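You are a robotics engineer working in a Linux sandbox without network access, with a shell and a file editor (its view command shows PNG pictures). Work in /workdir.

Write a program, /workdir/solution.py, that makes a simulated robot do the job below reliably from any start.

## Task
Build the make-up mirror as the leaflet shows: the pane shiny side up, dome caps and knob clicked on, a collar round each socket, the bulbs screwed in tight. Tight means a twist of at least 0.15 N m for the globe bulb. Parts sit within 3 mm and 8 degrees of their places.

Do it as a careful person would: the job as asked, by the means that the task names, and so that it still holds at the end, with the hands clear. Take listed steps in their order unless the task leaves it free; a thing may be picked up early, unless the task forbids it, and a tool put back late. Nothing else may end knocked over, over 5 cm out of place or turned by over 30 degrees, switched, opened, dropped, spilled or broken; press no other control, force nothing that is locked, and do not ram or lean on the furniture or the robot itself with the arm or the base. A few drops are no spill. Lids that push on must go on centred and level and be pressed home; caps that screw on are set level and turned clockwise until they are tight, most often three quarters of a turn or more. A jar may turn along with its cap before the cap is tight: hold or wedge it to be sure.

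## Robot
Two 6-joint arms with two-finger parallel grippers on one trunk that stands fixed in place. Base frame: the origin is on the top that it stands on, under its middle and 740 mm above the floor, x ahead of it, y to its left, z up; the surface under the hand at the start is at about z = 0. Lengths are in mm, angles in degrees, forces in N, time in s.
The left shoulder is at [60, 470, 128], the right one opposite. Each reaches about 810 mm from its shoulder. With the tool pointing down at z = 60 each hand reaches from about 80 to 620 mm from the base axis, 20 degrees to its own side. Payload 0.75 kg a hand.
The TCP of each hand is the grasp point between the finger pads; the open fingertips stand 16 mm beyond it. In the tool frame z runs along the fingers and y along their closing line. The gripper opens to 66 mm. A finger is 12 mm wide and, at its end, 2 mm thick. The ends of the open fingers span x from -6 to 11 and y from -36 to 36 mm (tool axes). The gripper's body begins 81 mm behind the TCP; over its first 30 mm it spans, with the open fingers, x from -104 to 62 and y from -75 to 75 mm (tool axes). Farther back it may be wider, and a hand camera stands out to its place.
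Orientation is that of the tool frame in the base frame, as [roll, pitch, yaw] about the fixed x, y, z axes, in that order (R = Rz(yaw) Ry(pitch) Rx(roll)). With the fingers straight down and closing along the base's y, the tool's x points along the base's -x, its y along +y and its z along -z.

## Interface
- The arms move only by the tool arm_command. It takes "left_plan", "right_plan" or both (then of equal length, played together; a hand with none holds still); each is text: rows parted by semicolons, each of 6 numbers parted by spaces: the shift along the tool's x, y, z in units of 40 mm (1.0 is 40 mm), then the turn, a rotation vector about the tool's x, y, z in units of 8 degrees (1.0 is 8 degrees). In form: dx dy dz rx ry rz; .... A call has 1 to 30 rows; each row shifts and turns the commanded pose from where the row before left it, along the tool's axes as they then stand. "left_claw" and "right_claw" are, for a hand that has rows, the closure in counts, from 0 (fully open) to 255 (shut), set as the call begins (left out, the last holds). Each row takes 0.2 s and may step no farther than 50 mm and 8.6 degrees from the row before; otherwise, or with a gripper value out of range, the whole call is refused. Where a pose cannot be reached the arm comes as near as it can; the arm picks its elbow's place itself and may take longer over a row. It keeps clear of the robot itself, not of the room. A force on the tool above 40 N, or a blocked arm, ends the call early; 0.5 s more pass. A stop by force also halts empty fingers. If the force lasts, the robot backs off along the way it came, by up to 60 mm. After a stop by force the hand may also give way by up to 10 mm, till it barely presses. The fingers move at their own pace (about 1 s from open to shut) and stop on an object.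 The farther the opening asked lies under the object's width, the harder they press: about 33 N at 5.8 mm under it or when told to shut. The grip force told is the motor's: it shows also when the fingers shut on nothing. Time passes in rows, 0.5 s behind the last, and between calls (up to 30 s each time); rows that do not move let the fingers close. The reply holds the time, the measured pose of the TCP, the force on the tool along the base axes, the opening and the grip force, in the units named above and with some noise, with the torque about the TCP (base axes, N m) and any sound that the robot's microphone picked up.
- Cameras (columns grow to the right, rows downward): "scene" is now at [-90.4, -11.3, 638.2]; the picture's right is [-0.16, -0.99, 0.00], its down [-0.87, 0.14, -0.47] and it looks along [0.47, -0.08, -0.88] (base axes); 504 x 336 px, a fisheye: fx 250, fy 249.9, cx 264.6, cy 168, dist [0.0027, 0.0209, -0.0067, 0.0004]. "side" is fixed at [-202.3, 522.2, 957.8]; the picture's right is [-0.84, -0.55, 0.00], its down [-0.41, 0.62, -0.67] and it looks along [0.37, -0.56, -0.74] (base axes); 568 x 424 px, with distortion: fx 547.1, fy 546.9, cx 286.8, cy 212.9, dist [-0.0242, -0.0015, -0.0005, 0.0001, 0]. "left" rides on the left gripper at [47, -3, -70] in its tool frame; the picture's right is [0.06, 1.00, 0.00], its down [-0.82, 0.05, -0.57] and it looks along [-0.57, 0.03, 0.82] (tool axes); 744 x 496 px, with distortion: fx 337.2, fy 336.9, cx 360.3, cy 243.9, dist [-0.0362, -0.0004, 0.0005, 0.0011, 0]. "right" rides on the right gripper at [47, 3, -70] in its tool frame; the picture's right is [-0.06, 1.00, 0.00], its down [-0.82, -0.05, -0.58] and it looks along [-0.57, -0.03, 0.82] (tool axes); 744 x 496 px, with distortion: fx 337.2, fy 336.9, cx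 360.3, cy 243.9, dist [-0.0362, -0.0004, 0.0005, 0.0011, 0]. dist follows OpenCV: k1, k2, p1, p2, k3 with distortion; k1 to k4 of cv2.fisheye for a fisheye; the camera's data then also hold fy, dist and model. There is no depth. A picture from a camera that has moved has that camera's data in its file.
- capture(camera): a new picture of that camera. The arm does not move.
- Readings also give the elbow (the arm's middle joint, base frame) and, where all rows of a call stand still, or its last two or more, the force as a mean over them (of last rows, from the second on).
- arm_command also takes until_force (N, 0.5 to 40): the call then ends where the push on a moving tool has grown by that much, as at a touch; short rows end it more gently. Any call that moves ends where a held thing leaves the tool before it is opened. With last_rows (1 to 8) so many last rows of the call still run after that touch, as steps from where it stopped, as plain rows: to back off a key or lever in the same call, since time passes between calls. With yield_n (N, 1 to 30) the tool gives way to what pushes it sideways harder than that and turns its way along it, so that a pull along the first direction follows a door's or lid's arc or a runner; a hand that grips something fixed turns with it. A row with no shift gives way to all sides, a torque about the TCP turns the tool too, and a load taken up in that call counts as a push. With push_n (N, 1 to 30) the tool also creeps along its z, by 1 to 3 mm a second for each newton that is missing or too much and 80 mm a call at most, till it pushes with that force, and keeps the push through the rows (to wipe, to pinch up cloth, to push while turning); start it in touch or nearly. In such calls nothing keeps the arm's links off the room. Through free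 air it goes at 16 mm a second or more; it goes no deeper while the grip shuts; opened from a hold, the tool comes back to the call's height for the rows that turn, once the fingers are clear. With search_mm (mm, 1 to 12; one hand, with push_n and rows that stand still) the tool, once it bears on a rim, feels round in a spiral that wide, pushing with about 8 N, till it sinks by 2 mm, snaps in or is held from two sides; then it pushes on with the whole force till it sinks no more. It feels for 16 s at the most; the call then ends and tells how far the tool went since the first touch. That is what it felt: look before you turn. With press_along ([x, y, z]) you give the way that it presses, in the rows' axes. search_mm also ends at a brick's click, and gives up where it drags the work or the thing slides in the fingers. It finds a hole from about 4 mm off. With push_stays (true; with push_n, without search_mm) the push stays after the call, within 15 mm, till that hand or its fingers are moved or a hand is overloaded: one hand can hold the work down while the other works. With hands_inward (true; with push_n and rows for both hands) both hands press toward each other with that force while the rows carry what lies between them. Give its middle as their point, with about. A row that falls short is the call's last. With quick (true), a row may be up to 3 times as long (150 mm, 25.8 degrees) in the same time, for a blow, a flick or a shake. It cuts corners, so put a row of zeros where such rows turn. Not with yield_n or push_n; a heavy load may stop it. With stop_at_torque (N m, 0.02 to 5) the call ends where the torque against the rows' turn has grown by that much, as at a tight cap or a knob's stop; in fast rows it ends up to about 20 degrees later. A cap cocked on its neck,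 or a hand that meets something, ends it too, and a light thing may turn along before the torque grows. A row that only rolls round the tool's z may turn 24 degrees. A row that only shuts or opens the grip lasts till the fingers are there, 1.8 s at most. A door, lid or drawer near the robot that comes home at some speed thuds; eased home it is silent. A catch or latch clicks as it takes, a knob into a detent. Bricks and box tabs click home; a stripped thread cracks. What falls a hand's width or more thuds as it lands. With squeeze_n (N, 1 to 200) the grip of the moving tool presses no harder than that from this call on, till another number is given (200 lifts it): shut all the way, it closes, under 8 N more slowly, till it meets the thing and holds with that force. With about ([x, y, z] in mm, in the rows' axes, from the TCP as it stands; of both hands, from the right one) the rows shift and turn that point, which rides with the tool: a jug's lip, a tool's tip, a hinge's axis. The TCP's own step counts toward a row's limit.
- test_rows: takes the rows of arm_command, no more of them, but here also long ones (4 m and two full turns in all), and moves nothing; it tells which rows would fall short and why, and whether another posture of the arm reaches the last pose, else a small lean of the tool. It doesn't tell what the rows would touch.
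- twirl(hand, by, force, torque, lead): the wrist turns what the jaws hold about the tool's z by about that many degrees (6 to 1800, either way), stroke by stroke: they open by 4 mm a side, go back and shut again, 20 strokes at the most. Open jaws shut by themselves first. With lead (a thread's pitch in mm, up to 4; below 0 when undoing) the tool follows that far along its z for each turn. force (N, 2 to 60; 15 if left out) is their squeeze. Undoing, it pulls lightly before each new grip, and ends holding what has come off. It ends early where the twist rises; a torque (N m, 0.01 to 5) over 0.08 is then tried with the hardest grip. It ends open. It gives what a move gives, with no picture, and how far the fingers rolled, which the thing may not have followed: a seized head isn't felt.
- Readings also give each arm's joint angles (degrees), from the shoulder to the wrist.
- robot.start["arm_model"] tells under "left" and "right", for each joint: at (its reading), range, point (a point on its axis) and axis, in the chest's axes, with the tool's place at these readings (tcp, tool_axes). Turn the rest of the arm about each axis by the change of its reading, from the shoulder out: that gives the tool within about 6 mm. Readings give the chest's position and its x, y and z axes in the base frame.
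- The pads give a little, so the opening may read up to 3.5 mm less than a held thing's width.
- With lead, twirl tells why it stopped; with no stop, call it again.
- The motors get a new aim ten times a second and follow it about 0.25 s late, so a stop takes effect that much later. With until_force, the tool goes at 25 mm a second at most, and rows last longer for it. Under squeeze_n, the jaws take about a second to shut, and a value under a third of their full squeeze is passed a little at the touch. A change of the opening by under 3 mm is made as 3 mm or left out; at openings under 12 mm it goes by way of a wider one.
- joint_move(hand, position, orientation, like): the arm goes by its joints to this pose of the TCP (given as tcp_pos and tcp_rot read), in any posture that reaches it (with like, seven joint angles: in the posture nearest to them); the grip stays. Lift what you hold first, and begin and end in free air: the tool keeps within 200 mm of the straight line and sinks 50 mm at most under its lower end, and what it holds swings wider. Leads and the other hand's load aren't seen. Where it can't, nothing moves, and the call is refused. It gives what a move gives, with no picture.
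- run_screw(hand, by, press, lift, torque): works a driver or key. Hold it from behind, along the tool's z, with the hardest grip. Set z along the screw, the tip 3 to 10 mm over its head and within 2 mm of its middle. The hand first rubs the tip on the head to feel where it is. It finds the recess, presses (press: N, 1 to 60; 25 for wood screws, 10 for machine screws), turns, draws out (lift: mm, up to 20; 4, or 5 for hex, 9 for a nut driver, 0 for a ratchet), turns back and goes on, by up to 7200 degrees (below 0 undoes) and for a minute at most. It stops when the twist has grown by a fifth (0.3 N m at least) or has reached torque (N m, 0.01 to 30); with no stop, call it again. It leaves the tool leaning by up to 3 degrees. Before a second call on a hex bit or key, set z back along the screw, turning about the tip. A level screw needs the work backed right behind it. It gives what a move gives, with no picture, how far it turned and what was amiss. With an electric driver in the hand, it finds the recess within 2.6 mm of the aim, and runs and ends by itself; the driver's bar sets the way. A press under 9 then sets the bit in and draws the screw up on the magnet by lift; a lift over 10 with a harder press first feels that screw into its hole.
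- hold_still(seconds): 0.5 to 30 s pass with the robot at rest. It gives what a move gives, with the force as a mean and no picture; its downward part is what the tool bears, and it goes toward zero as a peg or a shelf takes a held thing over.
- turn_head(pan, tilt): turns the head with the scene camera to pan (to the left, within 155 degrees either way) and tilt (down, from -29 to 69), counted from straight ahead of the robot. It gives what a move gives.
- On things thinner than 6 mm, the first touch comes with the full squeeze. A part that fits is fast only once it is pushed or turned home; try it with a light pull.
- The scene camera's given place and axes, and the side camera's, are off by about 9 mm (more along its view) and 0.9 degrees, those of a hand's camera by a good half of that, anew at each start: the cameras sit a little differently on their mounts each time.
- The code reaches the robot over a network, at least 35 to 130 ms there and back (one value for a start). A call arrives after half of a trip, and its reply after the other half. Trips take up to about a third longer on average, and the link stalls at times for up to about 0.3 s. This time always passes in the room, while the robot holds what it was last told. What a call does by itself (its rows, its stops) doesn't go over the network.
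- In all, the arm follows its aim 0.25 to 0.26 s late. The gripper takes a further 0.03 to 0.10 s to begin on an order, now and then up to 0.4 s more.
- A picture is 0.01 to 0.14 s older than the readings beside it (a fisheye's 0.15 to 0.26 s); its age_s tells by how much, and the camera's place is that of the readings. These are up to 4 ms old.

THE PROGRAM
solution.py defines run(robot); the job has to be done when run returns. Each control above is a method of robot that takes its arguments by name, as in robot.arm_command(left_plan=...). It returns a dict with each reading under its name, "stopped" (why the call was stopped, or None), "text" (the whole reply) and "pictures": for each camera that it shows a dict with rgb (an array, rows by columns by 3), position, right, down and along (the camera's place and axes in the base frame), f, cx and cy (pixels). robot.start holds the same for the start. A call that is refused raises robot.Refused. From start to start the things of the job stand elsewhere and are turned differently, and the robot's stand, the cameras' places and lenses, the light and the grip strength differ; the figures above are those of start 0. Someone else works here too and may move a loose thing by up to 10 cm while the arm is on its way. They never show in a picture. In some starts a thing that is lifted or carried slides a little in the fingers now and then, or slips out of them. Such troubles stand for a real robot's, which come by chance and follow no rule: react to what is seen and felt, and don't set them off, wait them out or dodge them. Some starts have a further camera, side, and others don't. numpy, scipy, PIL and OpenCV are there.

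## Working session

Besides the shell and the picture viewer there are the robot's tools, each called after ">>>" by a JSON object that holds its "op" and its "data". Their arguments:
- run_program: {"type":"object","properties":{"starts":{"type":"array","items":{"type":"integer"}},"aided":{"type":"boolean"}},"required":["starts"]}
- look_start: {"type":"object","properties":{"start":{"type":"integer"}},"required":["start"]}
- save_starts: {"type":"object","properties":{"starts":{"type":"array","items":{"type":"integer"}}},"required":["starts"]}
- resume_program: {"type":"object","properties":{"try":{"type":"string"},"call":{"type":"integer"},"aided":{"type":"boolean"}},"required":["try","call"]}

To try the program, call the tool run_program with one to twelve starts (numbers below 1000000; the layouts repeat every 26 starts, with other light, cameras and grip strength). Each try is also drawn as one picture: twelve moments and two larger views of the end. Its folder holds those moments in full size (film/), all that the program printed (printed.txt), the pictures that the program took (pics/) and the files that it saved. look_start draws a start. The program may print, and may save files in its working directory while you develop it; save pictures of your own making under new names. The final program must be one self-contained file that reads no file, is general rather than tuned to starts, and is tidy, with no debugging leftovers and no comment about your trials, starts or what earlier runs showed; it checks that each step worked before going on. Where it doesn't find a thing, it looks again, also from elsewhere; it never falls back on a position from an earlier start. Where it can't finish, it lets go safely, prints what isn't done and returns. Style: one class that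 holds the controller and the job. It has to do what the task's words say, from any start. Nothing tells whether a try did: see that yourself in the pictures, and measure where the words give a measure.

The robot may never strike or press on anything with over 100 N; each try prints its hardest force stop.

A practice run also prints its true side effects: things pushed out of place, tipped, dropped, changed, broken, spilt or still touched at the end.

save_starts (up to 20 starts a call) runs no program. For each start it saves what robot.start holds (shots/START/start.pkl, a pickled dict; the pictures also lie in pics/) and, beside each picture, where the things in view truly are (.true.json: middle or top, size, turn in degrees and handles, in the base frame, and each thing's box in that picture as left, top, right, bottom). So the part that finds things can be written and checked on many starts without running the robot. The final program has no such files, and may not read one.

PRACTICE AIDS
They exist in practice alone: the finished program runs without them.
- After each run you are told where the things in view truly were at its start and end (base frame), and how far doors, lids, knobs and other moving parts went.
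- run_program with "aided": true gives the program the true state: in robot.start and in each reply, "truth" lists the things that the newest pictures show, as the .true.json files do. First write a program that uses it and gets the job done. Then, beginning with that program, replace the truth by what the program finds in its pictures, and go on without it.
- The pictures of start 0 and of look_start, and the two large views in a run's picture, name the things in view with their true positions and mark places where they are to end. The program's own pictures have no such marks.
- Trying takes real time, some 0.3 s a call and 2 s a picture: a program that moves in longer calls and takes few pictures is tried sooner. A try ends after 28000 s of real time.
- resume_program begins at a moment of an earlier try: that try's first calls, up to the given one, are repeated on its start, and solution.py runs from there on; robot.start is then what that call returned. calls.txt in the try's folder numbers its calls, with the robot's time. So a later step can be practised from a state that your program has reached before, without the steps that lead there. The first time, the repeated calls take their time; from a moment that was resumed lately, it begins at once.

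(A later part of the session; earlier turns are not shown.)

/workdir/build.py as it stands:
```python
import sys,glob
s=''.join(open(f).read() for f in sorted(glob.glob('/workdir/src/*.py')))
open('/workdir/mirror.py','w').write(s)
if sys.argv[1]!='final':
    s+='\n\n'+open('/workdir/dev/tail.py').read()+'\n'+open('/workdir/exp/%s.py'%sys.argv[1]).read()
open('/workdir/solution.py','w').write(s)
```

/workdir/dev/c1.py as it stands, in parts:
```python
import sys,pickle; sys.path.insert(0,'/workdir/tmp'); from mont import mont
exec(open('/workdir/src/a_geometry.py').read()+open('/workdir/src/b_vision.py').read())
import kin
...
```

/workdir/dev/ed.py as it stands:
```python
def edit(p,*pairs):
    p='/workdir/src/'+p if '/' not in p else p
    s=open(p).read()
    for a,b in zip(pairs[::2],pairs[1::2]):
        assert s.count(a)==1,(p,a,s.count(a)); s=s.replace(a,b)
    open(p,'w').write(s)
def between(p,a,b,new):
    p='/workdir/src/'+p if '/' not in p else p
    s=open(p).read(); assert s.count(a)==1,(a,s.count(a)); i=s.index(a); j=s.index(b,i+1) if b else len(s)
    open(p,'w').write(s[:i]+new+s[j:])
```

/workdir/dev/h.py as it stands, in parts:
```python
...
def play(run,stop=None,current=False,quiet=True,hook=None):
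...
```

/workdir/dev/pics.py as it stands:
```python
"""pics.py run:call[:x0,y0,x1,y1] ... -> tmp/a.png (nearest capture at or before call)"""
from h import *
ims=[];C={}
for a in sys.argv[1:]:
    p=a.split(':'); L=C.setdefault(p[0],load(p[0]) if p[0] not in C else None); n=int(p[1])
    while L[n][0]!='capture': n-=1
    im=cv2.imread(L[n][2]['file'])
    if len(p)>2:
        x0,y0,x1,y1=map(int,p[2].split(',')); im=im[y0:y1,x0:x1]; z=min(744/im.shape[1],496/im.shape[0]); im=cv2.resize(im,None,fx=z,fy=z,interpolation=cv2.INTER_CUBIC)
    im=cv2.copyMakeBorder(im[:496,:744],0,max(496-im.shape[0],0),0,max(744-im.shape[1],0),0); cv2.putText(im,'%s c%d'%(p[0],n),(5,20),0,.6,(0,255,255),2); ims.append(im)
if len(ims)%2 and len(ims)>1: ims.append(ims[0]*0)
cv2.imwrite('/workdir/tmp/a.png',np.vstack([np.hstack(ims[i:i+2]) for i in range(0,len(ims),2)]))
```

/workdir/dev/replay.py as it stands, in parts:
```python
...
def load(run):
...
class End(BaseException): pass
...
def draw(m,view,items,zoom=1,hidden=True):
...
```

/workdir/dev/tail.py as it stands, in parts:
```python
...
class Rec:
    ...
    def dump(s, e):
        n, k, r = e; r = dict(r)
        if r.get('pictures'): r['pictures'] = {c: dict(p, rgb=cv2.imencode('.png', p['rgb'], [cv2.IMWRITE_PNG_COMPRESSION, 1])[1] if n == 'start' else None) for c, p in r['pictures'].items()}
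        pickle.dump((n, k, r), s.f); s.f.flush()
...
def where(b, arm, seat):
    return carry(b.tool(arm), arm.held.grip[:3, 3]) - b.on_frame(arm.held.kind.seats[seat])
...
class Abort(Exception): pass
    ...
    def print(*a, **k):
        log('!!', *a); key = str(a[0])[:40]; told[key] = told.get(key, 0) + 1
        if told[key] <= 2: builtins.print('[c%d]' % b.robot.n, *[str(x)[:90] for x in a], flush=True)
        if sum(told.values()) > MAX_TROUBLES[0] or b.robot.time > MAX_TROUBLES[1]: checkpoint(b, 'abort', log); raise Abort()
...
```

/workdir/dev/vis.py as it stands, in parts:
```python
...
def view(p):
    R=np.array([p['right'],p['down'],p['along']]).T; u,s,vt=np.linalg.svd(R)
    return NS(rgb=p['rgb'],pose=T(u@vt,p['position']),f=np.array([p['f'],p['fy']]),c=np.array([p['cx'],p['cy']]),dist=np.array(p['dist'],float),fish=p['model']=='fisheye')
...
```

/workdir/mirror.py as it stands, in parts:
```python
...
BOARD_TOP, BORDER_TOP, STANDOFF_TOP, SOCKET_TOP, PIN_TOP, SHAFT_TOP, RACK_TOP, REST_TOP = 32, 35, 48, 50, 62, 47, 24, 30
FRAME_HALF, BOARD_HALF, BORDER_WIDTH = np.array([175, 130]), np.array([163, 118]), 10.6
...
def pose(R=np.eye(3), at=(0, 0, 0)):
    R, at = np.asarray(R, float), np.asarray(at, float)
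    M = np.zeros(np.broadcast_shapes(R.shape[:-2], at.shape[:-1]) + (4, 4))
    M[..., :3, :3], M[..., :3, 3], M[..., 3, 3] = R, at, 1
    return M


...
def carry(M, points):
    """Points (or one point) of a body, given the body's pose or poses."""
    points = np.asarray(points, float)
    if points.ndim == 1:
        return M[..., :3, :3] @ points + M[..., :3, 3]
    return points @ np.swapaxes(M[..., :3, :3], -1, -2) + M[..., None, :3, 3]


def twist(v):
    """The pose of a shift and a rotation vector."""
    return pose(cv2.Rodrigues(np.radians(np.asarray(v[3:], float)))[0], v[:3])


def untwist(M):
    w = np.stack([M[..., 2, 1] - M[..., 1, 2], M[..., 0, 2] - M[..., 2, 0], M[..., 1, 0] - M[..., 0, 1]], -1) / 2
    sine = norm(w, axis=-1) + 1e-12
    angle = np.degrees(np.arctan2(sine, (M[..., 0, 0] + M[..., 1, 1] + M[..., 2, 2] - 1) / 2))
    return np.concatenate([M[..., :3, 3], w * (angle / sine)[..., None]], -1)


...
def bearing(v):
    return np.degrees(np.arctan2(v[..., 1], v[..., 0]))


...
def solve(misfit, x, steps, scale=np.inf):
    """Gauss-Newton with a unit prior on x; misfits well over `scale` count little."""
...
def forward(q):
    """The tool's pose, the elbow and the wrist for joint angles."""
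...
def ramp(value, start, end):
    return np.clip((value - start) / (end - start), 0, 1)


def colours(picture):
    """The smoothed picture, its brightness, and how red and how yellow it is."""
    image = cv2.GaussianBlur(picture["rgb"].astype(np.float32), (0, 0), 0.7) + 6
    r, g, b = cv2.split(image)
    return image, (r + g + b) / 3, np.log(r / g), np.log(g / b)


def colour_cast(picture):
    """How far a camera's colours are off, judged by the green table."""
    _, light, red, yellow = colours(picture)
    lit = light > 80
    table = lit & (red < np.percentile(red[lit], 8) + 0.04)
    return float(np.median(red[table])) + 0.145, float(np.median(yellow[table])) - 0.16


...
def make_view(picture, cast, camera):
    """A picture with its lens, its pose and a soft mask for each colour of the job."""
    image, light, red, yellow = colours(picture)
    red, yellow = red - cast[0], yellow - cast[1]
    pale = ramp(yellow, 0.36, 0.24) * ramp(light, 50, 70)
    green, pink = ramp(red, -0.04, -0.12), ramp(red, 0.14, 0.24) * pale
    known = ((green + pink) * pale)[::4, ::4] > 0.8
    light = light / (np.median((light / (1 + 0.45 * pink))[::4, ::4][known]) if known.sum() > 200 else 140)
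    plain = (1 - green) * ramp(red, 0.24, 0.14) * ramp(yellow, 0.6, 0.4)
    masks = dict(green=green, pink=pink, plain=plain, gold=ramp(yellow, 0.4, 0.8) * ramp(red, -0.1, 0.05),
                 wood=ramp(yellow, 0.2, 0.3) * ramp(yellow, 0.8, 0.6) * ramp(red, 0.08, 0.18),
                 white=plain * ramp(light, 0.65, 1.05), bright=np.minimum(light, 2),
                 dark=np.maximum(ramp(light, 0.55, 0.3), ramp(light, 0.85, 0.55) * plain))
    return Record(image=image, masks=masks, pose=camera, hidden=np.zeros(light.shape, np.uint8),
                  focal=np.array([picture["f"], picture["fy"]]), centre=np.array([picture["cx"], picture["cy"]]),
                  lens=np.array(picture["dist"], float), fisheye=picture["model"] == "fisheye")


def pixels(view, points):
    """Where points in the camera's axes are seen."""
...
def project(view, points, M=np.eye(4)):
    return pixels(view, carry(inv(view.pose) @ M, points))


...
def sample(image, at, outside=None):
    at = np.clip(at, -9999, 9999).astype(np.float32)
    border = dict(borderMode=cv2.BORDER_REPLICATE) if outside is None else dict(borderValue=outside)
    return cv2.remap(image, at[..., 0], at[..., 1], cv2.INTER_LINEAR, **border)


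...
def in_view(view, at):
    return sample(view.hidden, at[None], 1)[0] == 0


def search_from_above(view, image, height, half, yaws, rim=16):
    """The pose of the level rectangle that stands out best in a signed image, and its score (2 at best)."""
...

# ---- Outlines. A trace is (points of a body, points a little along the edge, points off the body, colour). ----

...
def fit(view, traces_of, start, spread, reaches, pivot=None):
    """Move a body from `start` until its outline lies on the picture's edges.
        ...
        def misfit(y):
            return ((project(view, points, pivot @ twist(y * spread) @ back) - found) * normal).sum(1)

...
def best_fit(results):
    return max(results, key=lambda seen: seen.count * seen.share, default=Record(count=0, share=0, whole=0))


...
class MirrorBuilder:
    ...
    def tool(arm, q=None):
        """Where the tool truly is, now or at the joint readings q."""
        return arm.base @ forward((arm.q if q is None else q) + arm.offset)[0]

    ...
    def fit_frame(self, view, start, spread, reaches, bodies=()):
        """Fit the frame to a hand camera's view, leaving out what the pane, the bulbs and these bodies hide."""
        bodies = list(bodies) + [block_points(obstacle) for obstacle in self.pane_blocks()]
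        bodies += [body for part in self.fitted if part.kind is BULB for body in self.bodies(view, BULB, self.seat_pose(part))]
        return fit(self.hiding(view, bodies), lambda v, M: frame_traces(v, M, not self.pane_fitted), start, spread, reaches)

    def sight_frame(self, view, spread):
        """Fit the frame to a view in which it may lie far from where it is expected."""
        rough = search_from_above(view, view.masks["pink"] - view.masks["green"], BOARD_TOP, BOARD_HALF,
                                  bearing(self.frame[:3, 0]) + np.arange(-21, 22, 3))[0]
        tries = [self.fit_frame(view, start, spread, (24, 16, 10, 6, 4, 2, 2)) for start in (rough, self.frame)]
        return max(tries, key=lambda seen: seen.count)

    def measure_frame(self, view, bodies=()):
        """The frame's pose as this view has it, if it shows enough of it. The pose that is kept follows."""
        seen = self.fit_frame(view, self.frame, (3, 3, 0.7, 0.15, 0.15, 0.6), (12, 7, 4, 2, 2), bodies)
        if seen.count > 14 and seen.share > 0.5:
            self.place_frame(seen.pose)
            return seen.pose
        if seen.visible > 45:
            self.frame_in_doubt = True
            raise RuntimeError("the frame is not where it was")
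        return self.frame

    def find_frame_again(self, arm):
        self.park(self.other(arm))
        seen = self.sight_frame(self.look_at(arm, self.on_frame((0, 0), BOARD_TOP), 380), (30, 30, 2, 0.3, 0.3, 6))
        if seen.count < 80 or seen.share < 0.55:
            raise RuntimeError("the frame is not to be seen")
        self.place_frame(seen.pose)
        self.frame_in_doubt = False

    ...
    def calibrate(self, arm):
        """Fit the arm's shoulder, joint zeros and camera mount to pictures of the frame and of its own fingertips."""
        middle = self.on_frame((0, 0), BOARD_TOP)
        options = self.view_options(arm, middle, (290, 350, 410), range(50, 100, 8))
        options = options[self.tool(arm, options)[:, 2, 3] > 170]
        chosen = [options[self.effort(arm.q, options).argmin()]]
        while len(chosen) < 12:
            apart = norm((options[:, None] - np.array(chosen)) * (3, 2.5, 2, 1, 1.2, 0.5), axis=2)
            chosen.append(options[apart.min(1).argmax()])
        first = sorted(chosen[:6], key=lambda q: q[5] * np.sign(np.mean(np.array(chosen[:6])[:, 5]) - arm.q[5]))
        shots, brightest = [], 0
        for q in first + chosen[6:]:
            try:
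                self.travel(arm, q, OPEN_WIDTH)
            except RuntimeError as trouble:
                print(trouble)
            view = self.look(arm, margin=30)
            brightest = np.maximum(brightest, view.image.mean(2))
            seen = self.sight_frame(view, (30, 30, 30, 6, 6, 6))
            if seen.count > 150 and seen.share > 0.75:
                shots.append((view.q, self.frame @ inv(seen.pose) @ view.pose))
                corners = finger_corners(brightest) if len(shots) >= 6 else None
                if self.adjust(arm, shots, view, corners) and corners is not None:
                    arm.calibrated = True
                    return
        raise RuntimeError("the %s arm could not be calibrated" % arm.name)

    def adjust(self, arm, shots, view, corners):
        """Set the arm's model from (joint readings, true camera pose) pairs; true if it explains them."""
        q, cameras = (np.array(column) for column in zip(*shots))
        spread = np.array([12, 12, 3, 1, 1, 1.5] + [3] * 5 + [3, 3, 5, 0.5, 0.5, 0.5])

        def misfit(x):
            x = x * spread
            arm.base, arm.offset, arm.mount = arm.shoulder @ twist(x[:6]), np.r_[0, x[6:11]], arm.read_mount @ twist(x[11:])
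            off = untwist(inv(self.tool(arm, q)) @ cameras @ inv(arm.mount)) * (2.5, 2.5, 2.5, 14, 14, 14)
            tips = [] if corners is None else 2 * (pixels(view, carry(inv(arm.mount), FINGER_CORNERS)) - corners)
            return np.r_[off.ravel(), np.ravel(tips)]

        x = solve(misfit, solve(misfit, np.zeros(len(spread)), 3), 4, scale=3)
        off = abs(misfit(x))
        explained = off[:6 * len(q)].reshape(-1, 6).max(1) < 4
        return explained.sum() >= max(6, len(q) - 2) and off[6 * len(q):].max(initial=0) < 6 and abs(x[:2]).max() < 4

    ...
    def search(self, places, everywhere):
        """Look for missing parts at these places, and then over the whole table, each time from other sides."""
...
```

```bash
cd /workdir/dev; python pics.py 017_start30:6 017_start30:43 017_start29:16:200,150,560,390 017_start29:30:200,150,560,390; grep -n "calibrate" ../runs/017_start*/trace.txt | grep -v '!!' | sed 's/.*017_//; s/trace.txt:[0-9]*://; s/  */ /g' | cut -c1-130
```

```text
start26/[20 c16] calibrate left [-3.92 -9.78 1.34 0.07 -0.37 0.89] [ 0. 0.51 0.04 0. -1.86 2.49]
start26/[80 c51] calibrate right [11.1 -5.27 -0.26 -0.21 0.44 0.88] [ 0. -0.59 0.07 -2.43 -0.53 0.4 ]
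start27/[33 c18] calibrate left [-10.71 2.85 -0.02 0.01 0.86 1.13] [ 0. -0.72 -0.37 -2.34 -1.18 -2.44]
start27/[89 c51] calibrate right [-0.17 2.43 0.56 -0.28 0.18 0.53] [ 0. -0.11 -0.17 -1.6 0.69 3.18]
start28/[35 c20] calibrate left [-0.4 10.68 -0.2 0.09 0.13 0.58] [ 0. 0.02 -0.38 -0.52 -1.03 0.68]
start28/[92 c53] calibrate right [ 7.95 5.94 0.45 0.3 0.19 -1.48] [ 0. -0.12 -0.18 4.84 0.31 -2.15]
start29/[94 c47] calibrate left [-14.1 -14.58 0.81 0.24 0.76 0.69] [ 0. -0.64 -0.21 0.95 -0.43 1.2 ]
start29/[153 c80] calibrate right [ -1.1 -10.22 0.02 -0.31 0.78 0.93] [ 0. -0.72 0. -1.99 0.18 -0.71]
start30/[39 c22] calibrate left [ 0.15 -8.48 -0.33 0.12 0.44 -0.18] [ 0. -0.32 -0.43 -1.66 0.03 2.51]
start30/[151 c111] calibrate right [ 3.5 -10.44 0.59 -0.11 0.46 -0.96] [ 0. -0.79 0.63 1.3 2.24 1.95]
start32/[31 c18] calibrate left [21.21 -1.81 0.01 0.28 0.71 1.47] [ 0. -0.76 -0.13 -2.73 4.19 -2.46]
start32/[81 c47] calibrate right [ 3.13 -4.54 0.33 -0.1 1.05 0.36] [ 0. -0.12 -1.12 -0.13 -1.73 -1.31]
start33/[36 c19] calibrate left [-2.19 9.66 0.2 0.05 0.37 0.72] [ 0. -0.68 0.28 -2.13 1.13 -1.31]
start33/[90 c50] calibrate right [-2.02 6.4 -0.11 0.15 0.87 -0.93] [ 0. -0.62 -0.16 3.13 1.52 -1.28]
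start34/[30 c18] calibrate left [-6.51 -1.35 0.45 0.2 -0.49 0.02] [ 0. 0.49 -0.03 -0. -0.27 -4.43]
start34/[73 c47] calibrate right [-7.11 0.66 1.96 -0.42 -0.18 0.3 ] [ 0. 0.02 0.09 -0.79 -0.42 -4.22]
start35/[36 c19] calibrate left [ 7.57 -2.77 1.2 0.36 -0.19 -0.25] [ 0. 0.21 -0.28 2.57 0.51 0.84]
start35/[85 c48] calibrate right [12.91 0.86 -0.02 -0.2 0.25 1.19] [ 0. 0.02 -0.27 -1.85 -1.44 1.3 ]
start36/[40 c21] calibrate left [-27.98 -12.36 0.27 0.03 -0.1 0.91] [ 0. -0.08 0.16 -1.55 -0.42 -3.5 ]
start36/[86 c50] calibrate right [-25.11 -13.46 2.22 -0.42 -0.14 0.63] [ 0. 0.27 -0.3 -1.52 0.05 -0.47]
start37/[39 c21] calibrate left [-3.41 12.96 0.25 0.33 -0.02 0.08] [ 0. 0.06 -0.1 1.97 -0.07 -0.53]
start37/[97 c56] calibrate right [ 3.12 19.84 -0.36 -0.32 0.04 1.85] [ 0. -0.02 -0.14 -4.89 -0.38 0.08]
```

View /workdir/tmp/a.png

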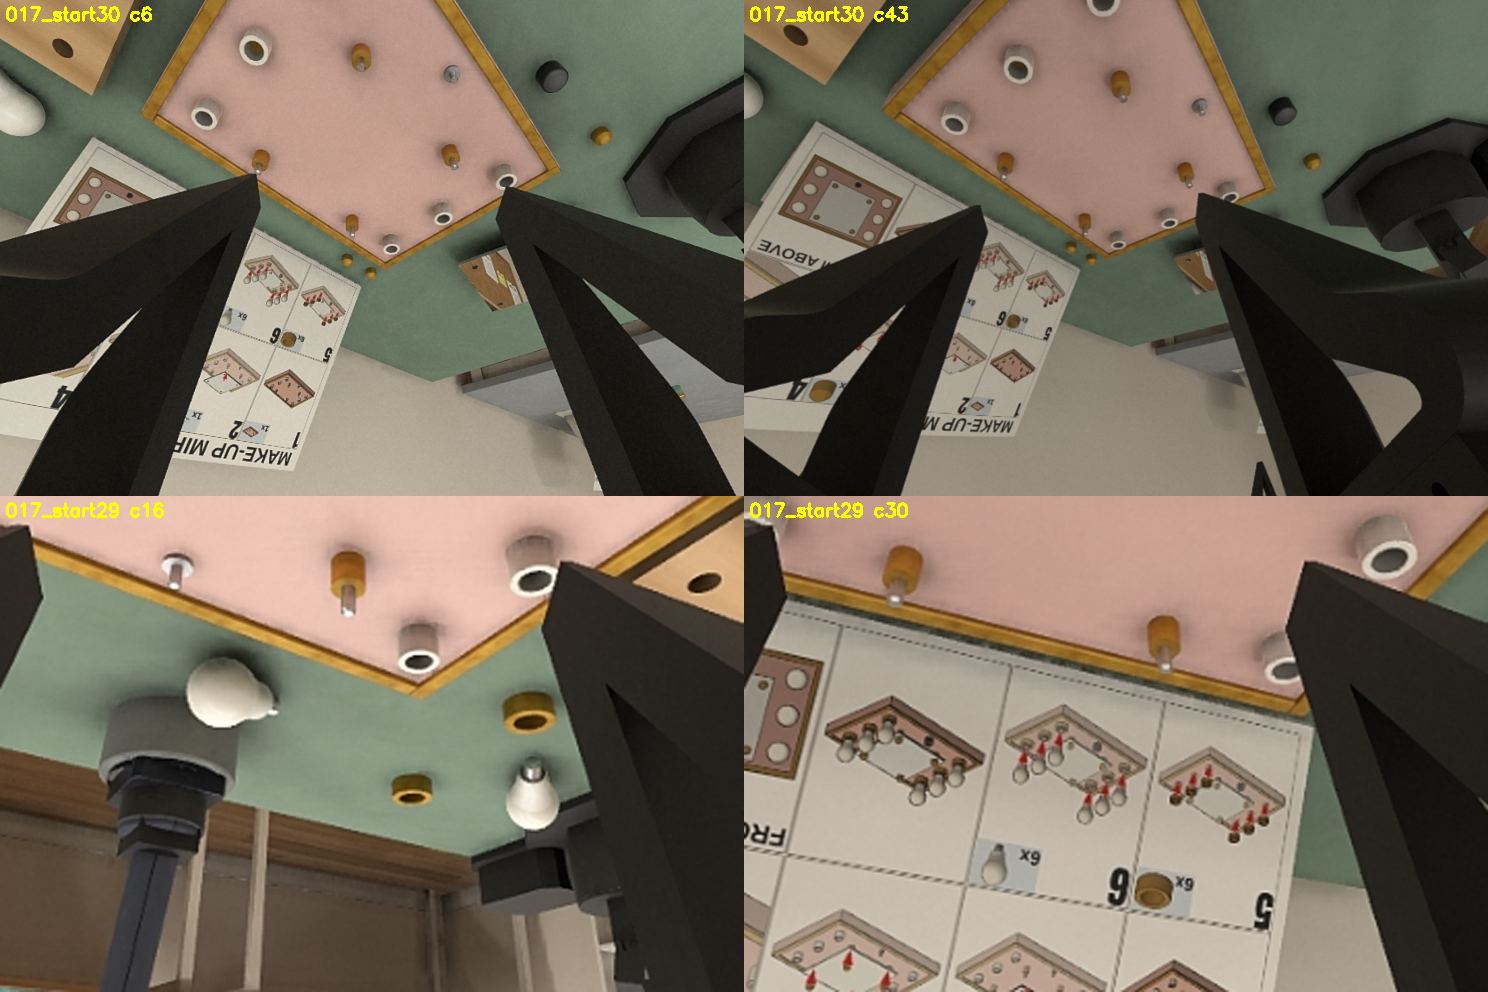

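```bash
cd /workdir/dev; cat > t3.py <<'E'
from h import *
ims=[]
def hook(m,box):
    B=m.MirrorBuilder; f=B.sight_frame; a=B.adjust
    def sf(s,v,sp):
        r=f(s,v,sp)
        if box.R.n in (6,43) and run[-2:]=='30':
            rough,sc=m.search_from_above(v,v.masks["pink"]-v.masks["green"],32,m.BOARD_HALF,m.bearing(s.frame[:3,0])+np.arange(-21,22,3))
            out.append((s.casts,sc,m.untwist(inv(s.frame)@rough),m.untwist(inv(s.frame)@r.pose)))
            ims.append(draw(m,v,[(m.frame_traces,s.frame,(255,0,0)),(m.frame_traces,rough,(0,0,255)),(m.frame_traces,r.pose,(0,255,0))]))
        return r
    def ad(s,arm,shots,view,corners):
        r=a(s,arm,shots,view,corners)
        if corners is not None and run[-2:]=='29' and box.R.n in(30,47):
            p=m.pixels(view,m.carry(inv(arm.mount),m.FINGER_CORNERS)); out.append((corners.ravel(),(p-corners).ravel(),m.untwist(inv(arm.read_mount)@arm.mount)))
            im=np.clip(BR[0],0,255).astype(np.uint8); im=cv2.cvtColor(cv2.resize(im[140:305,240:488],None,fx=3,fy=3),8)
            for c,col in (corners,(0,0,255)),(p,(0,255,0)):
                for u in c: cv2.circle(im,tuple(int(x) for x in (u-(240,140))*3+1),2,col,-1)
            ims.append(cv2.resize(im,(744,496)))
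        return r
    fc=m.finger_corners
    def fc2(b): BR[0]=b; return fc(b)
    B.sight_frame=sf; B.adjust=ad; m.finger_corners=fc2
out=[];BR=[0]
for run,stop in ('017_start30',44),('017_start29',48): play(run,stop,hook=hook)
for o in out: print(o)
cv2.imwrite('/workdir/tmp/a.png',np.vstack([np.hstack(ims[i:i+2]) for i in range(0,len(ims),2)]))
E
python t3.py
```

```text
({'scene': (0.02343458354473113, 0.01933949828147888), 'left': (0.013143081665039053, 0.016484435796737668), 'right': (0.012263928055763235, 0.02251112103462219)}, np.float32(0.45835334), array([-7.  , 32.13,  0.  ,  0.  ,  0.  ,  3.  ]), array([-19.8 ,   8.94,  30.1 , -11.41,  -1.05,   1.89]))
({'scene': (0.02343458354473113, 0.01933949828147888), 'left': (0.013143081665039053, 0.016484435796737668), 'right': (0.012263928055763235, 0.02251112103462219)}, np.float32(0.48777613), array([-23.1 ,  39.94,   0.  ,   0.  ,   0.  ,   0.  ]), array([-20.48,  13.81,  39.98, -14.88,  -2.58,  -1.74]))
(array([213.46, 162.29, 220.37, 199.18, 471.54, 179.73, 461.51, 214.11], dtype=float32), array([ 0.12, -0.2 , -0.06, -0.04,  6.53, -0.56,  6.36,  0.07]), array([ 4.44, -0.6 ,  7.32, -0.43,  0.47, -0.46]))
(array([213.25, 161.86, 220.35, 199.38, 471.3 , 179.75, 461.73, 213.98], dtype=float32), array([-0.05,  0.23, -0.6 , -0.86,  1.83, -0.4 ,  1.55, -0.22]), array([ 5.12, -0.32,  5.82, -0.43,  0.53, -0.56]))
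```

View /workdir/tmp/a.png

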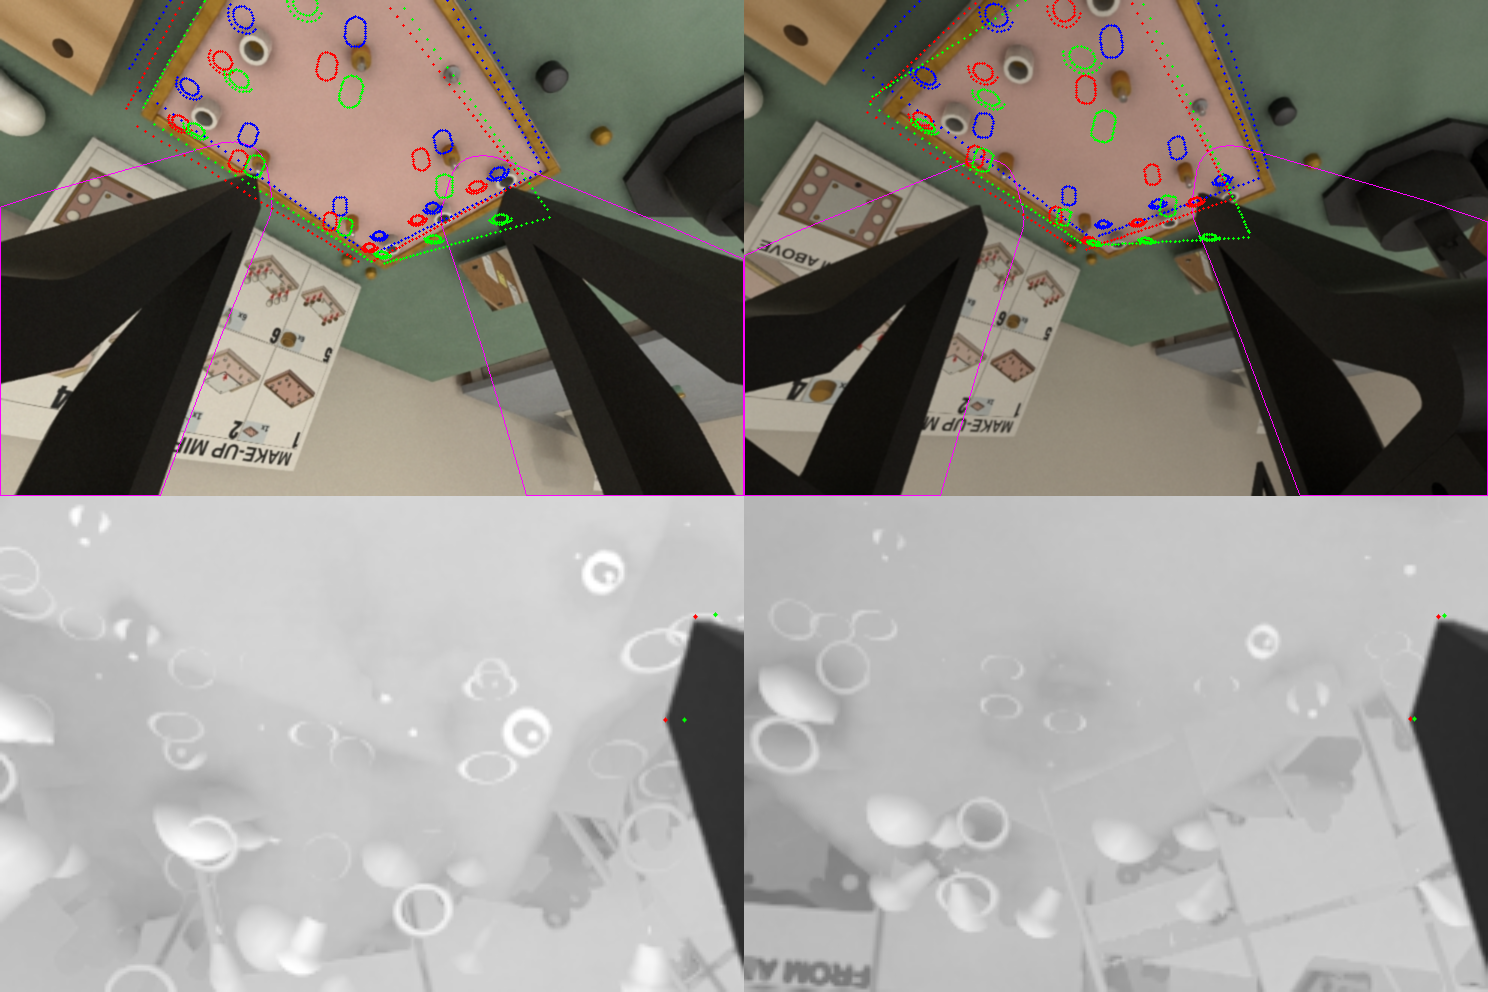

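```bash
cd /workdir/dev; cat > t4.py <<'E'
# collect calibration views (picture, start pose) of runs into a pickle
from h import *
import pickle
runs=sys.argv[2:]; out=[]
for run in runs:
    def hook(m,box):
        B=m.MirrorBuilder; f=B.sight_frame; cal=B.calibrate; cur=[]
        def sf(s,v,sp):
            r=f(s,v,sp); arm=s.busy; cur.append(dict(run=run,n=box.R.n,file=box.R.file,arm=arm.name,pic={k:x for k,x in box.R.last['pictures'][arm.name].items() if k!='rgb'},pose=v.pose,q=v.q,frame=s.frame,count=r.count,share=r.share,cast=s.casts[arm.name],hidden=cv2.imencode('.png',v.hidden)[1])); return r
        def c2(s,arm):
            cal(s,arm)
            for e in cur: e['true']=s.tool(arm,e['q'])@arm.mount; e['read']=arm.shoulder@m.forward(e['q'])[0]@arm.read_mount
            out.extend(cur); cur.clear()
            if arm.name=='right': raise End('x')
        B.sight_frame=sf; B.calibrate=c2
    play(run,hook=hook)
pickle.dump(out,open(sys.argv[1],'wb'))
E
(python t4.py /workdir/tmp/cal1.pkl 017_start{26,27,28,29,30} & python t4.py /workdir/tmp/cal2.pkl 017_start{32,33,34,35,36,37}; wait)
cat > t5.py <<'E'
from h import *
import mirror as m, pickle
E=pickle.load(open('/workdir/tmp/cal1.pkl','rb'))+pickle.load(open('/workdir/tmp/cal2.pkl','rb')); seen=set()
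for e in E:
    if (e['run'],e['arm']) in seen: continue
    seen.add((e['run'],e['arm'])); p=dict(e['pic'],rgb=cv2.imread(e['file'])[...,::-1].copy()); v=m.make_view(p,e['cast'],e['true']); v.hidden=cv2.imdecode(e['hidden'],0)
    _,light,red,yellow=m.colours(p); red=red-e['cast'][0]; yellow=yellow-e['cast'][1]
    def stat(P):
        at=m.project(v,np.array(P,float),e['frame']); at=at[m.in_view(v,at)]
        return '%3.0f %.2f %.2f'%tuple(np.median(m.sample(a,at[None])) for a in (light,red,yellow)) if len(at) else '-'
    print(e['run'][-2:],e['arm'][0],'cast %.2f %.2f'%e['cast'],'pink',stat([(x,y,32) for x in range(-100,101,20) for y in range(-100,101,20)]),'| gold',stat([(x,y,35) for x in range(-150,151,10) for y in(-123,123)]),'| table',stat([(x,y,0) for x in (-200,200) for y in range(-150,100,10)]),'| off',m.untwist(inv(e['read'])@e['true']).round())
E
python t5.py
```

```text
26 l cast -0.02 -0.04 pink 165 0.20 0.08 | gold 102 0.28 0.87 | table 121 0.23 0.16 | off [-4.  2.  6. -2. -1.  1.]
26 r cast -0.05 -0.06 pink 168 0.18 0.08 | gold 107 0.27 0.88 | table  99 0.13 0.50 | off [ 9.  3.  1. -1.  2.  1.]
27 l cast -0.02 -0.01 pink 185 0.17 0.08 | gold 122 0.25 0.85 | table 105 -0.13 0.15 | off [ 7.  9. -3.  3.  1. -3.]
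27 r cast 0.03 -0.01 pink 192 0.17 0.08 | gold 123 0.27 0.88 | table 116 -0.14 0.17 | off [-0.  4.  4. -1. -1.  3.]
28 l cast 0.00 -0.03 pink 191 0.17 0.08 | gold 119 0.27 0.90 | table 115 -0.07 0.21 | off [ 5. 13. -5.  1. -2. -1.]
28 r cast 0.05 0.06 pink 179 0.17 0.08 | gold 127 0.25 0.88 | table  97 -0.14 0.18 | off [  9.  -7. -11.   1.  -4.  -1.]
29 l cast 0.03 -0.00 pink 203 0.18 0.08 | gold 138 0.26 0.86 | table 110 -0.13 0.16 | off [14. -7.  1.  0. -0. -1.]
29 r cast 0.01 -0.01 pink 213 0.17 0.08 | gold 139 0.26 0.88 | table 117 -0.14 0.16 | off [-2. 14. -3. -0.  1.  0.]
30 l cast 0.01 0.02 pink 170 0.20 0.08 | gold 110 0.29 0.89 | table 102 0.05 0.23 | off [-9. -4. -6.  2. -1.  3.]
30 r cast 0.01 0.02 pink 137 0.21 0.07 | gold  87 0.30 0.89 | table  90 -0.12 0.15 | off [-12.  -4. -16.   3.  -2.   2.]
32 l cast 0.04 -0.00 pink 214 0.17 0.07 | gold 149 0.25 0.86 | table 116 -0.12 0.15 | off [-21.  11.  -0.  -1.   5.  -0.]
32 r cast 0.06 0.02 pink 204 0.18 0.08 | gold 144 0.25 0.87 | table 112 -0.14 0.16 | off [-0. -0. -8.  3.  1. -2.]
33 l cast 0.02 -0.03 pink 195 0.16 0.08 | gold 125 0.26 0.91 | table 106 -0.14 0.16 | off [ 7. 12.  5.  1.  3. -1.]
33 r cast 0.04 -0.01 pink 181 0.16 0.08 | gold 117 0.26 0.90 | table 110 -0.14 0.16 | off [ 1.  0. -1.  2. -2. -3.]
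34 l cast -0.01 -0.01 pink 192 0.17 0.08 | gold 124 0.26 0.87 | table 108 0.29 0.66 | off [ 2. -0. 20. -0.  3. -4.]
34 r cast 0.04 0.02 pink 182 0.19 0.08 | gold 115 0.27 0.86 | table 130 0.09 0.12 | off [ 2. -8. -6. -0.  2. -4.]
35 l cast 0.03 -0.01 pink 186 0.18 0.08 | gold 121 0.26 0.88 | table  99 -0.13 0.16 | off [-10.  -6.   1.  -2.  -2.  -0.]
35 r cast -0.02 -0.04 pink 193 0.18 0.08 | gold 127 0.26 0.87 | table 112 -0.14 0.16 | off [  9. -11. -10.   0.   1.   1.]
36 l cast 0.05 0.03 pink 197 0.18 0.07 | gold 127 0.27 0.88 | table 118 -0.14 0.16 | off [  2. -25.   1.   2.   2.  -4.]
36 r cast -0.01 -0.03 pink 182 0.20 0.08 | gold 115 0.28 0.87 | table 175 0.20 0.08 | off [ 18.  -7. -31.  -0.  -1.  -2.]
37 l cast 0.06 0.02 pink 181 0.18 0.07 | gold 120 0.26 0.89 | table  89 -0.13 0.18 | off [10. 15.  6. -2. -1. -1.]
37 r cast -0.02 -0.09 pink 208 0.19 0.09 | gold 145 0.26 0.86 | table 115 -0.14 0.17 | off [ -9. -29.  -5.  -1.   5.  -0.]
```

```bash
cd /workdir/dev; cat > t6.py <<'E'
from h import *
import mirror as m, re
ims=[]
for run in ('016_start6','016_start0','016_start24'):
    L=load(run); cs=[int(re.search(r' c(\d+)\]',l).group(1)) for l in open(f'/workdir/runs/{run}/trace.txt') if 'measure_globe' in l]
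    n=cs[len(cs)//2]; r=L[n][2]; cam=L[n][1]['camera']; first=next(e for e in L if e[0]=='capture' and e[1]['camera']==cam)[2]
    cast=m.colour_cast(dict(rgb=cv2.imread(first['file'])[...,::-1])) if 0 else m.colour_cast(dict(rgb=cv2.imdecode(cv2.imencode('.png',L[0][2]['pictures'][cam]['rgb'])[1],1)))
    p=dict(r['pictures'][cam],rgb=cv2.imread(r['file'])[...,::-1].copy()); _,light,red,yellow=m.colours(p); red=red-cast[0]; yellow=yellow-cast[1]
    col=lambda a,lo,hi: cv2.applyColorMap((m.ramp(a,lo,hi)*255).astype(np.uint8),cv2.COLORMAP_JET)
    ims.append(cv2.resize(np.hstack([p['rgb'][...,::-1],col(red,0,.3),col(yellow,0,.3)]),None,fx=.66,fy=.66))
bar=cv2.applyColorMap(np.tile(np.linspace(0,255,ims[0].shape[1]).astype(np.uint8),(16,1)),cv2.COLORMAP_JET)
cv2.imwrite('/workdir/tmp/a.png',np.vstack(ims+[bar]))
E
python t6.py; grep -n "casts" ../src/*.py
```

```text
../src/c_motion.py:6:        self.casts = {}
../src/d_seeing.py:5:        if camera not in self.casts:
../src/d_seeing.py:6:            self.casts[camera] = colour_cast(picture)
../src/d_seeing.py:7:        return make_view(picture, self.casts[camera], camera_pose(picture))
```

View /workdir/tmp/a.png

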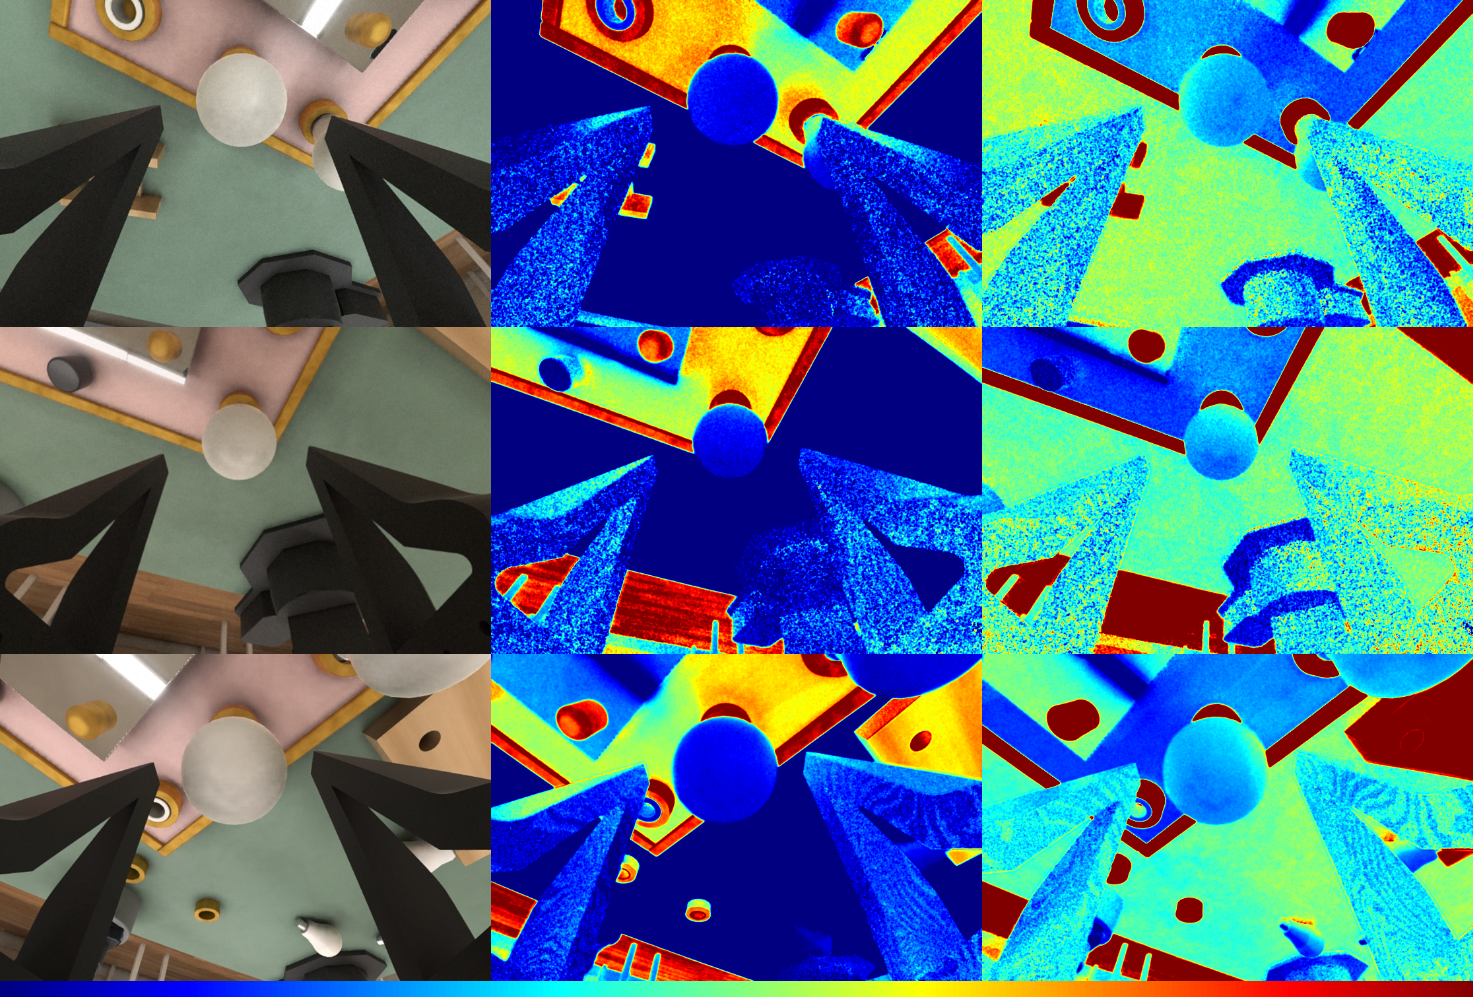

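```bash
cd /workdir/dev; cat > e3.py <<'E'
from ed import *
edit('b_vision.py',
'''    pale = ramp(yellow, 0.36, 0.24) * ramp(light, 50, 70)
    green, pink = ramp(red, -0.04, -0.12), ramp(red, 0.14, 0.24) * pale
    known = ((green + pink) * pale)[::4, ::4] > 0.8
    light = light / (np.median((light / (1 + 0.45 * pink))[::4, ::4][known]) if known.sum() > 200 else 140)
    plain = (1 - green) * ramp(red''','''    lit = ramp(light, 50, 70)
    green, pink = ramp(red, -0.04, -0.12), ramp(red, 0.09, 0.15) * ramp(yellow, 0.24, 0.16) * lit
    known = (green * lit * (yellow < 0.26) + pink)[::4, ::4] > 0.8
    light = light / (np.median((light / (1 + 0.55 * pink))[::4, ::4][known]) if known.sum() > 200 else 140)
    plain = (1 - green - pink) * ramp(red''',
'''# ---- Outlines. A trace''','''def search_frame(view, start, spread):
    """The pose near `start` at which the frame's pink board and gold border cover the picture best.

    spread: how far it may be off along and about the camera's axes.
    """
    rim = np.array([(s, t)[::order] for s in (-1, 1) for t in np.linspace(-1, 1, 9) for order in (1, -1)])
    inside, border, outside = (np.c_[rim * (BOARD_HALF + beyond), np.full(len(rim), BORDER_TOP)] for beyond in (-9, 5, 24))
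    dice, mean, spread = np.random.default_rng(0), np.zeros(6), np.array(spread, float)
    for blur in 9, 6, 4, 3, 2, 2:
        pink, gold = (cv2.GaussianBlur((2 * view.masks[colour] - 1) * (view.hidden == 0), (0, 0), blur) for colour in ("pink", "gold"))
        steps = mean + spread * dice.standard_normal((600, 6))
        poses = view.pose @ np.array([twist(step) for step in steps]) @ inv(view.pose) @ start
        score = sum(sample(image, project(view, points, poses), 0).sum(1) for image, points in ((pink, inside), (gold, border), (-pink, outside)))
        best = steps[np.argsort(-score)[:30]]
        mean, spread = best.mean(0), 1.2 * best.std(0)
    return poses[score.argmax()]


# ---- Outlines. A trace''')
E
python e3.py; cd ..; python build.py pane; cd dev; cat > t7.py <<'E'
from h import *
import mirror as m, pickle, time
cv2.setNumThreads(1)
E=pickle.load(open('/workdir/tmp/cal%s.pkl'%sys.argv[1],'rb')); rng=np.random.default_rng(1); res={'old':[],'cem':[],'plain':[]}; T={k:0 for k in res}
for e in E:
    p=dict(e['pic'],rgb=cv2.imread(e['file'])[...,::-1].copy()); v=m.make_view(p,e['cast'],e['read']@m.twist(rng.standard_normal(6)*(5,5,5,1.5,1.5,1.5))); v.hidden=cv2.imdecode(e['hidden'],0); F=e['frame']
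    want=v.pose@inv(e['true'])@F
    for k in res:
        t=time.time()
        s=F if k=='plain' else m.search_from_above(v,v.masks["pink"]-v.masks["green"],32,m.BOARD_HALF,m.bearing(F[:3,0])+np.arange(-21,22,3))[0] if k=='old' else m.search_frame(v,F,(15,15,15,4,4,4))
        r=m.fit(v,m.frame_traces,s,(30,30,30,6,6,6),(24,16,10,6,4,2,2) if k!='cem' else (12,8,5,3,2,2)); T[k]+=time.time()-t
        res[k].append(r.share>.75 and r.count>150)
print(len(E),{k:(sum(x),round(T[k]/len(E),2)) for k,x in res.items()},'any',np.any(list(res.values()),0).sum())
E
(python t7.py 1 & python t7.py 2; wait)
```

```text
84 {'old': (np.int64(43), 0.12), 'cem': (np.int64(79), 0.12), 'plain': (np.int64(27), 0.05)} any 83
117 {'old': (np.int64(78), 0.12), 'cem': (np.int64(107), 0.12), 'plain': (np.int64(45), 0.05)} any 111
```

```bash
cd /workdir/dev; cat > e4.py <<'E'
from ed import *
between('d_seeing.py','    def sight_frame(self','    def measure_frame','''    def sight_frame(self, view):
        """Fit the frame to a view in which it may lie far from where it is expected."""
        moved = search_from_above(view, view.masks["pink"] - view.masks["green"], BOARD_TOP, BOARD_HALF,
                                  bearing(self.frame[:3, 0]) + np.arange(-45, 46, 5))[0]
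        return best_fit([self.fit_frame(view, search_frame(view, start, spread), (30, 30, 30, 6, 6, 6), (12, 8, 5, 3, 2, 2))
                         for start, spread in ((self.frame, (15, 15, 15, 4, 4, 4)), (moved, (12, 12, 12, 2.5, 2.5, 2.5)))])

''')
edit('d_seeing.py','BOARD_TOP), 380), (30, 30, 2, 0.3, 0.3, 6))','BOARD_TOP), 380))','self.sight_frame(view, (30, 30, 30, 6, 6, 6))','self.sight_frame(view)',
'''        x = solve(misfit, solve(misfit, np.zeros(len(spread)), 3), 4, scale=3)
        off = abs(misfit(x))
        explained = off[:6 * len(q)].reshape(-1, 6).max(1) < 4
''','''        x = solve(misfit, np.zeros(len(spread)), 3)
        x = solve(misfit, x, 4, scale=np.where(np.arange(len(misfit(x))) < 6 * len(q), 3, np.inf))
        off = abs(misfit(x))
        explained = off[:6 * len(q)].reshape(-1, 6).max(1) < 5
''','2 * (pixels(view, carry(inv(arm.mount), FINGER','3 * (pixels(view, carry(inv(arm.mount), FINGER')
E
python e4.py; cd ..; python build.py pane; cd dev; cat > t1.py <<'E'
from h import *
import mirror as m
L=load('017_start37')
for n in list(range(77,83))+list(range(87,93)): 
    if L[n][0]!='arm_command': continue
    r=L[n][2]; rows=np.array([x.split() for x in L[n][1]['left_plan'].split(';')],float).sum(0)*(40,40,40,8,8,8)
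    print(n,r['left_tcp_pos'],r['left_joint angles'],rows.round(1),[l for l in r['text'].split('\n') if not l.startswith(('left_','right_','time','chest','head'))])
E
python t1.py | cut -c1-330
```

```text
77 [378.5, 53.6, 122.2] [33.3, 61.5, 0.0, 39.4, 71.8, 114.4, -28.5] [-4.5 -5.1  0.7  0.5 -0.6  0.7] ["left joints allow a turn about the tool's z of: [140.0, -200.0]"]
78 [378.5, 53.3, 124.1] [33.4, 61.8, 0.0, 38.6, 72.4, 114.8, -28.4] [1.9 0.3 1.8 0.9 0.3 0.1] ["left joints allow a turn about the tool's z of: [140.0, -200.0]"]
79 [375.9, 51.6, 122.6] [33.6, 61.3, 0.0, 40.0, 72.3, 114.2, -28.7] [ -2.9 -12.2  -1.6  -1.3  -0.2   1.2] ["left joints allow a turn about the tool's z of: [140.0, -200.0]"]
80 [377.7, 52.4, 126.5] [33.5, 61.3, 0.0, 39.2, 72.3, 114.5, -28.5] [ 2.8 10.9 -1.9  0.4  0.3 -0.9] ["left joints allow a turn about the tool's z of: [140.0, -200.0]"]
81 [376.6, 54.2, 120.3] [33.4, 61.7, 0.0, 39.7, 72.0, 114.8, -29.1] [ 2.6  4.9  1.4  0.5  0.2 -0.5] ["left joints allow a turn about the tool's z of: [140.0, -200.0]"]
82 [380.1, 51.7, 129.8] [33.4, 61.6, 0.0, 37.5, 72.4, 114.8, -27.8] [ -7.3 -18.7  -4.6  -1.3  -0.9   1.9] ["left joints allow a turn about the tool's z of: [140.0, -200.0]"]
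87 [377.7, 53.4, 126.0] [33.3, 60.8, 0.0, 40.1, 72.2, 114.3, -29.0] [-0.4 -4.5 -2.5 -1.  -1.   1.2] ["left joints allow a turn about the tool's z of: [140.0, -200.0]"]
88 [376.8, 53.5, 120.3] [33.3, 60.8, 0.0, 41.4, 71.9, 113.8, -29.9] [ 0.6  1.3  2.6  0.1  0.1 -0.1] ["left joints allow a turn about the tool's z of: [140.0, -200.0]"]
89 [377.5, 53.7, 125.0] [33.3, 60.7, 0.0, 40.4, 71.9, 114.2, -29.3] [-1.8 -6.9 -1.7 -0.1  0.3  0.7] ["left joints allow a turn about the tool's z of: [140.0, -200.0]"]
90 [376.6, 54.0, 123.3] [33.4, 60.7, 0.0, 41.0, 71.9, 114.1, -29.5] [ 1.   3.2  2.   0.4 -0.2 -0.4] ["left joints allow a turn about the tool's z of: [140.0, -200.0]"]
91 [378.6, 52.1, 130.1] [33.4, 60.7, 0.0, 39.4, 72.2, 114.1, -28.5] [-2.2 -2.8 -1.  -0.4 -0.1  0.4] ["left joints allow a turn about the tool's z of: [140.0, -200.0]"]
92 [375.3, 53.9, 119.4] [33.4, 60.6, 0.0, 41.9, 71.7, 113.8, -30.2] [ 5.1  7.9  3.2  0.6  0.3 -0.8] ["left joints allow a turn about the tool's z of: [140.0, -200.0]"]
```

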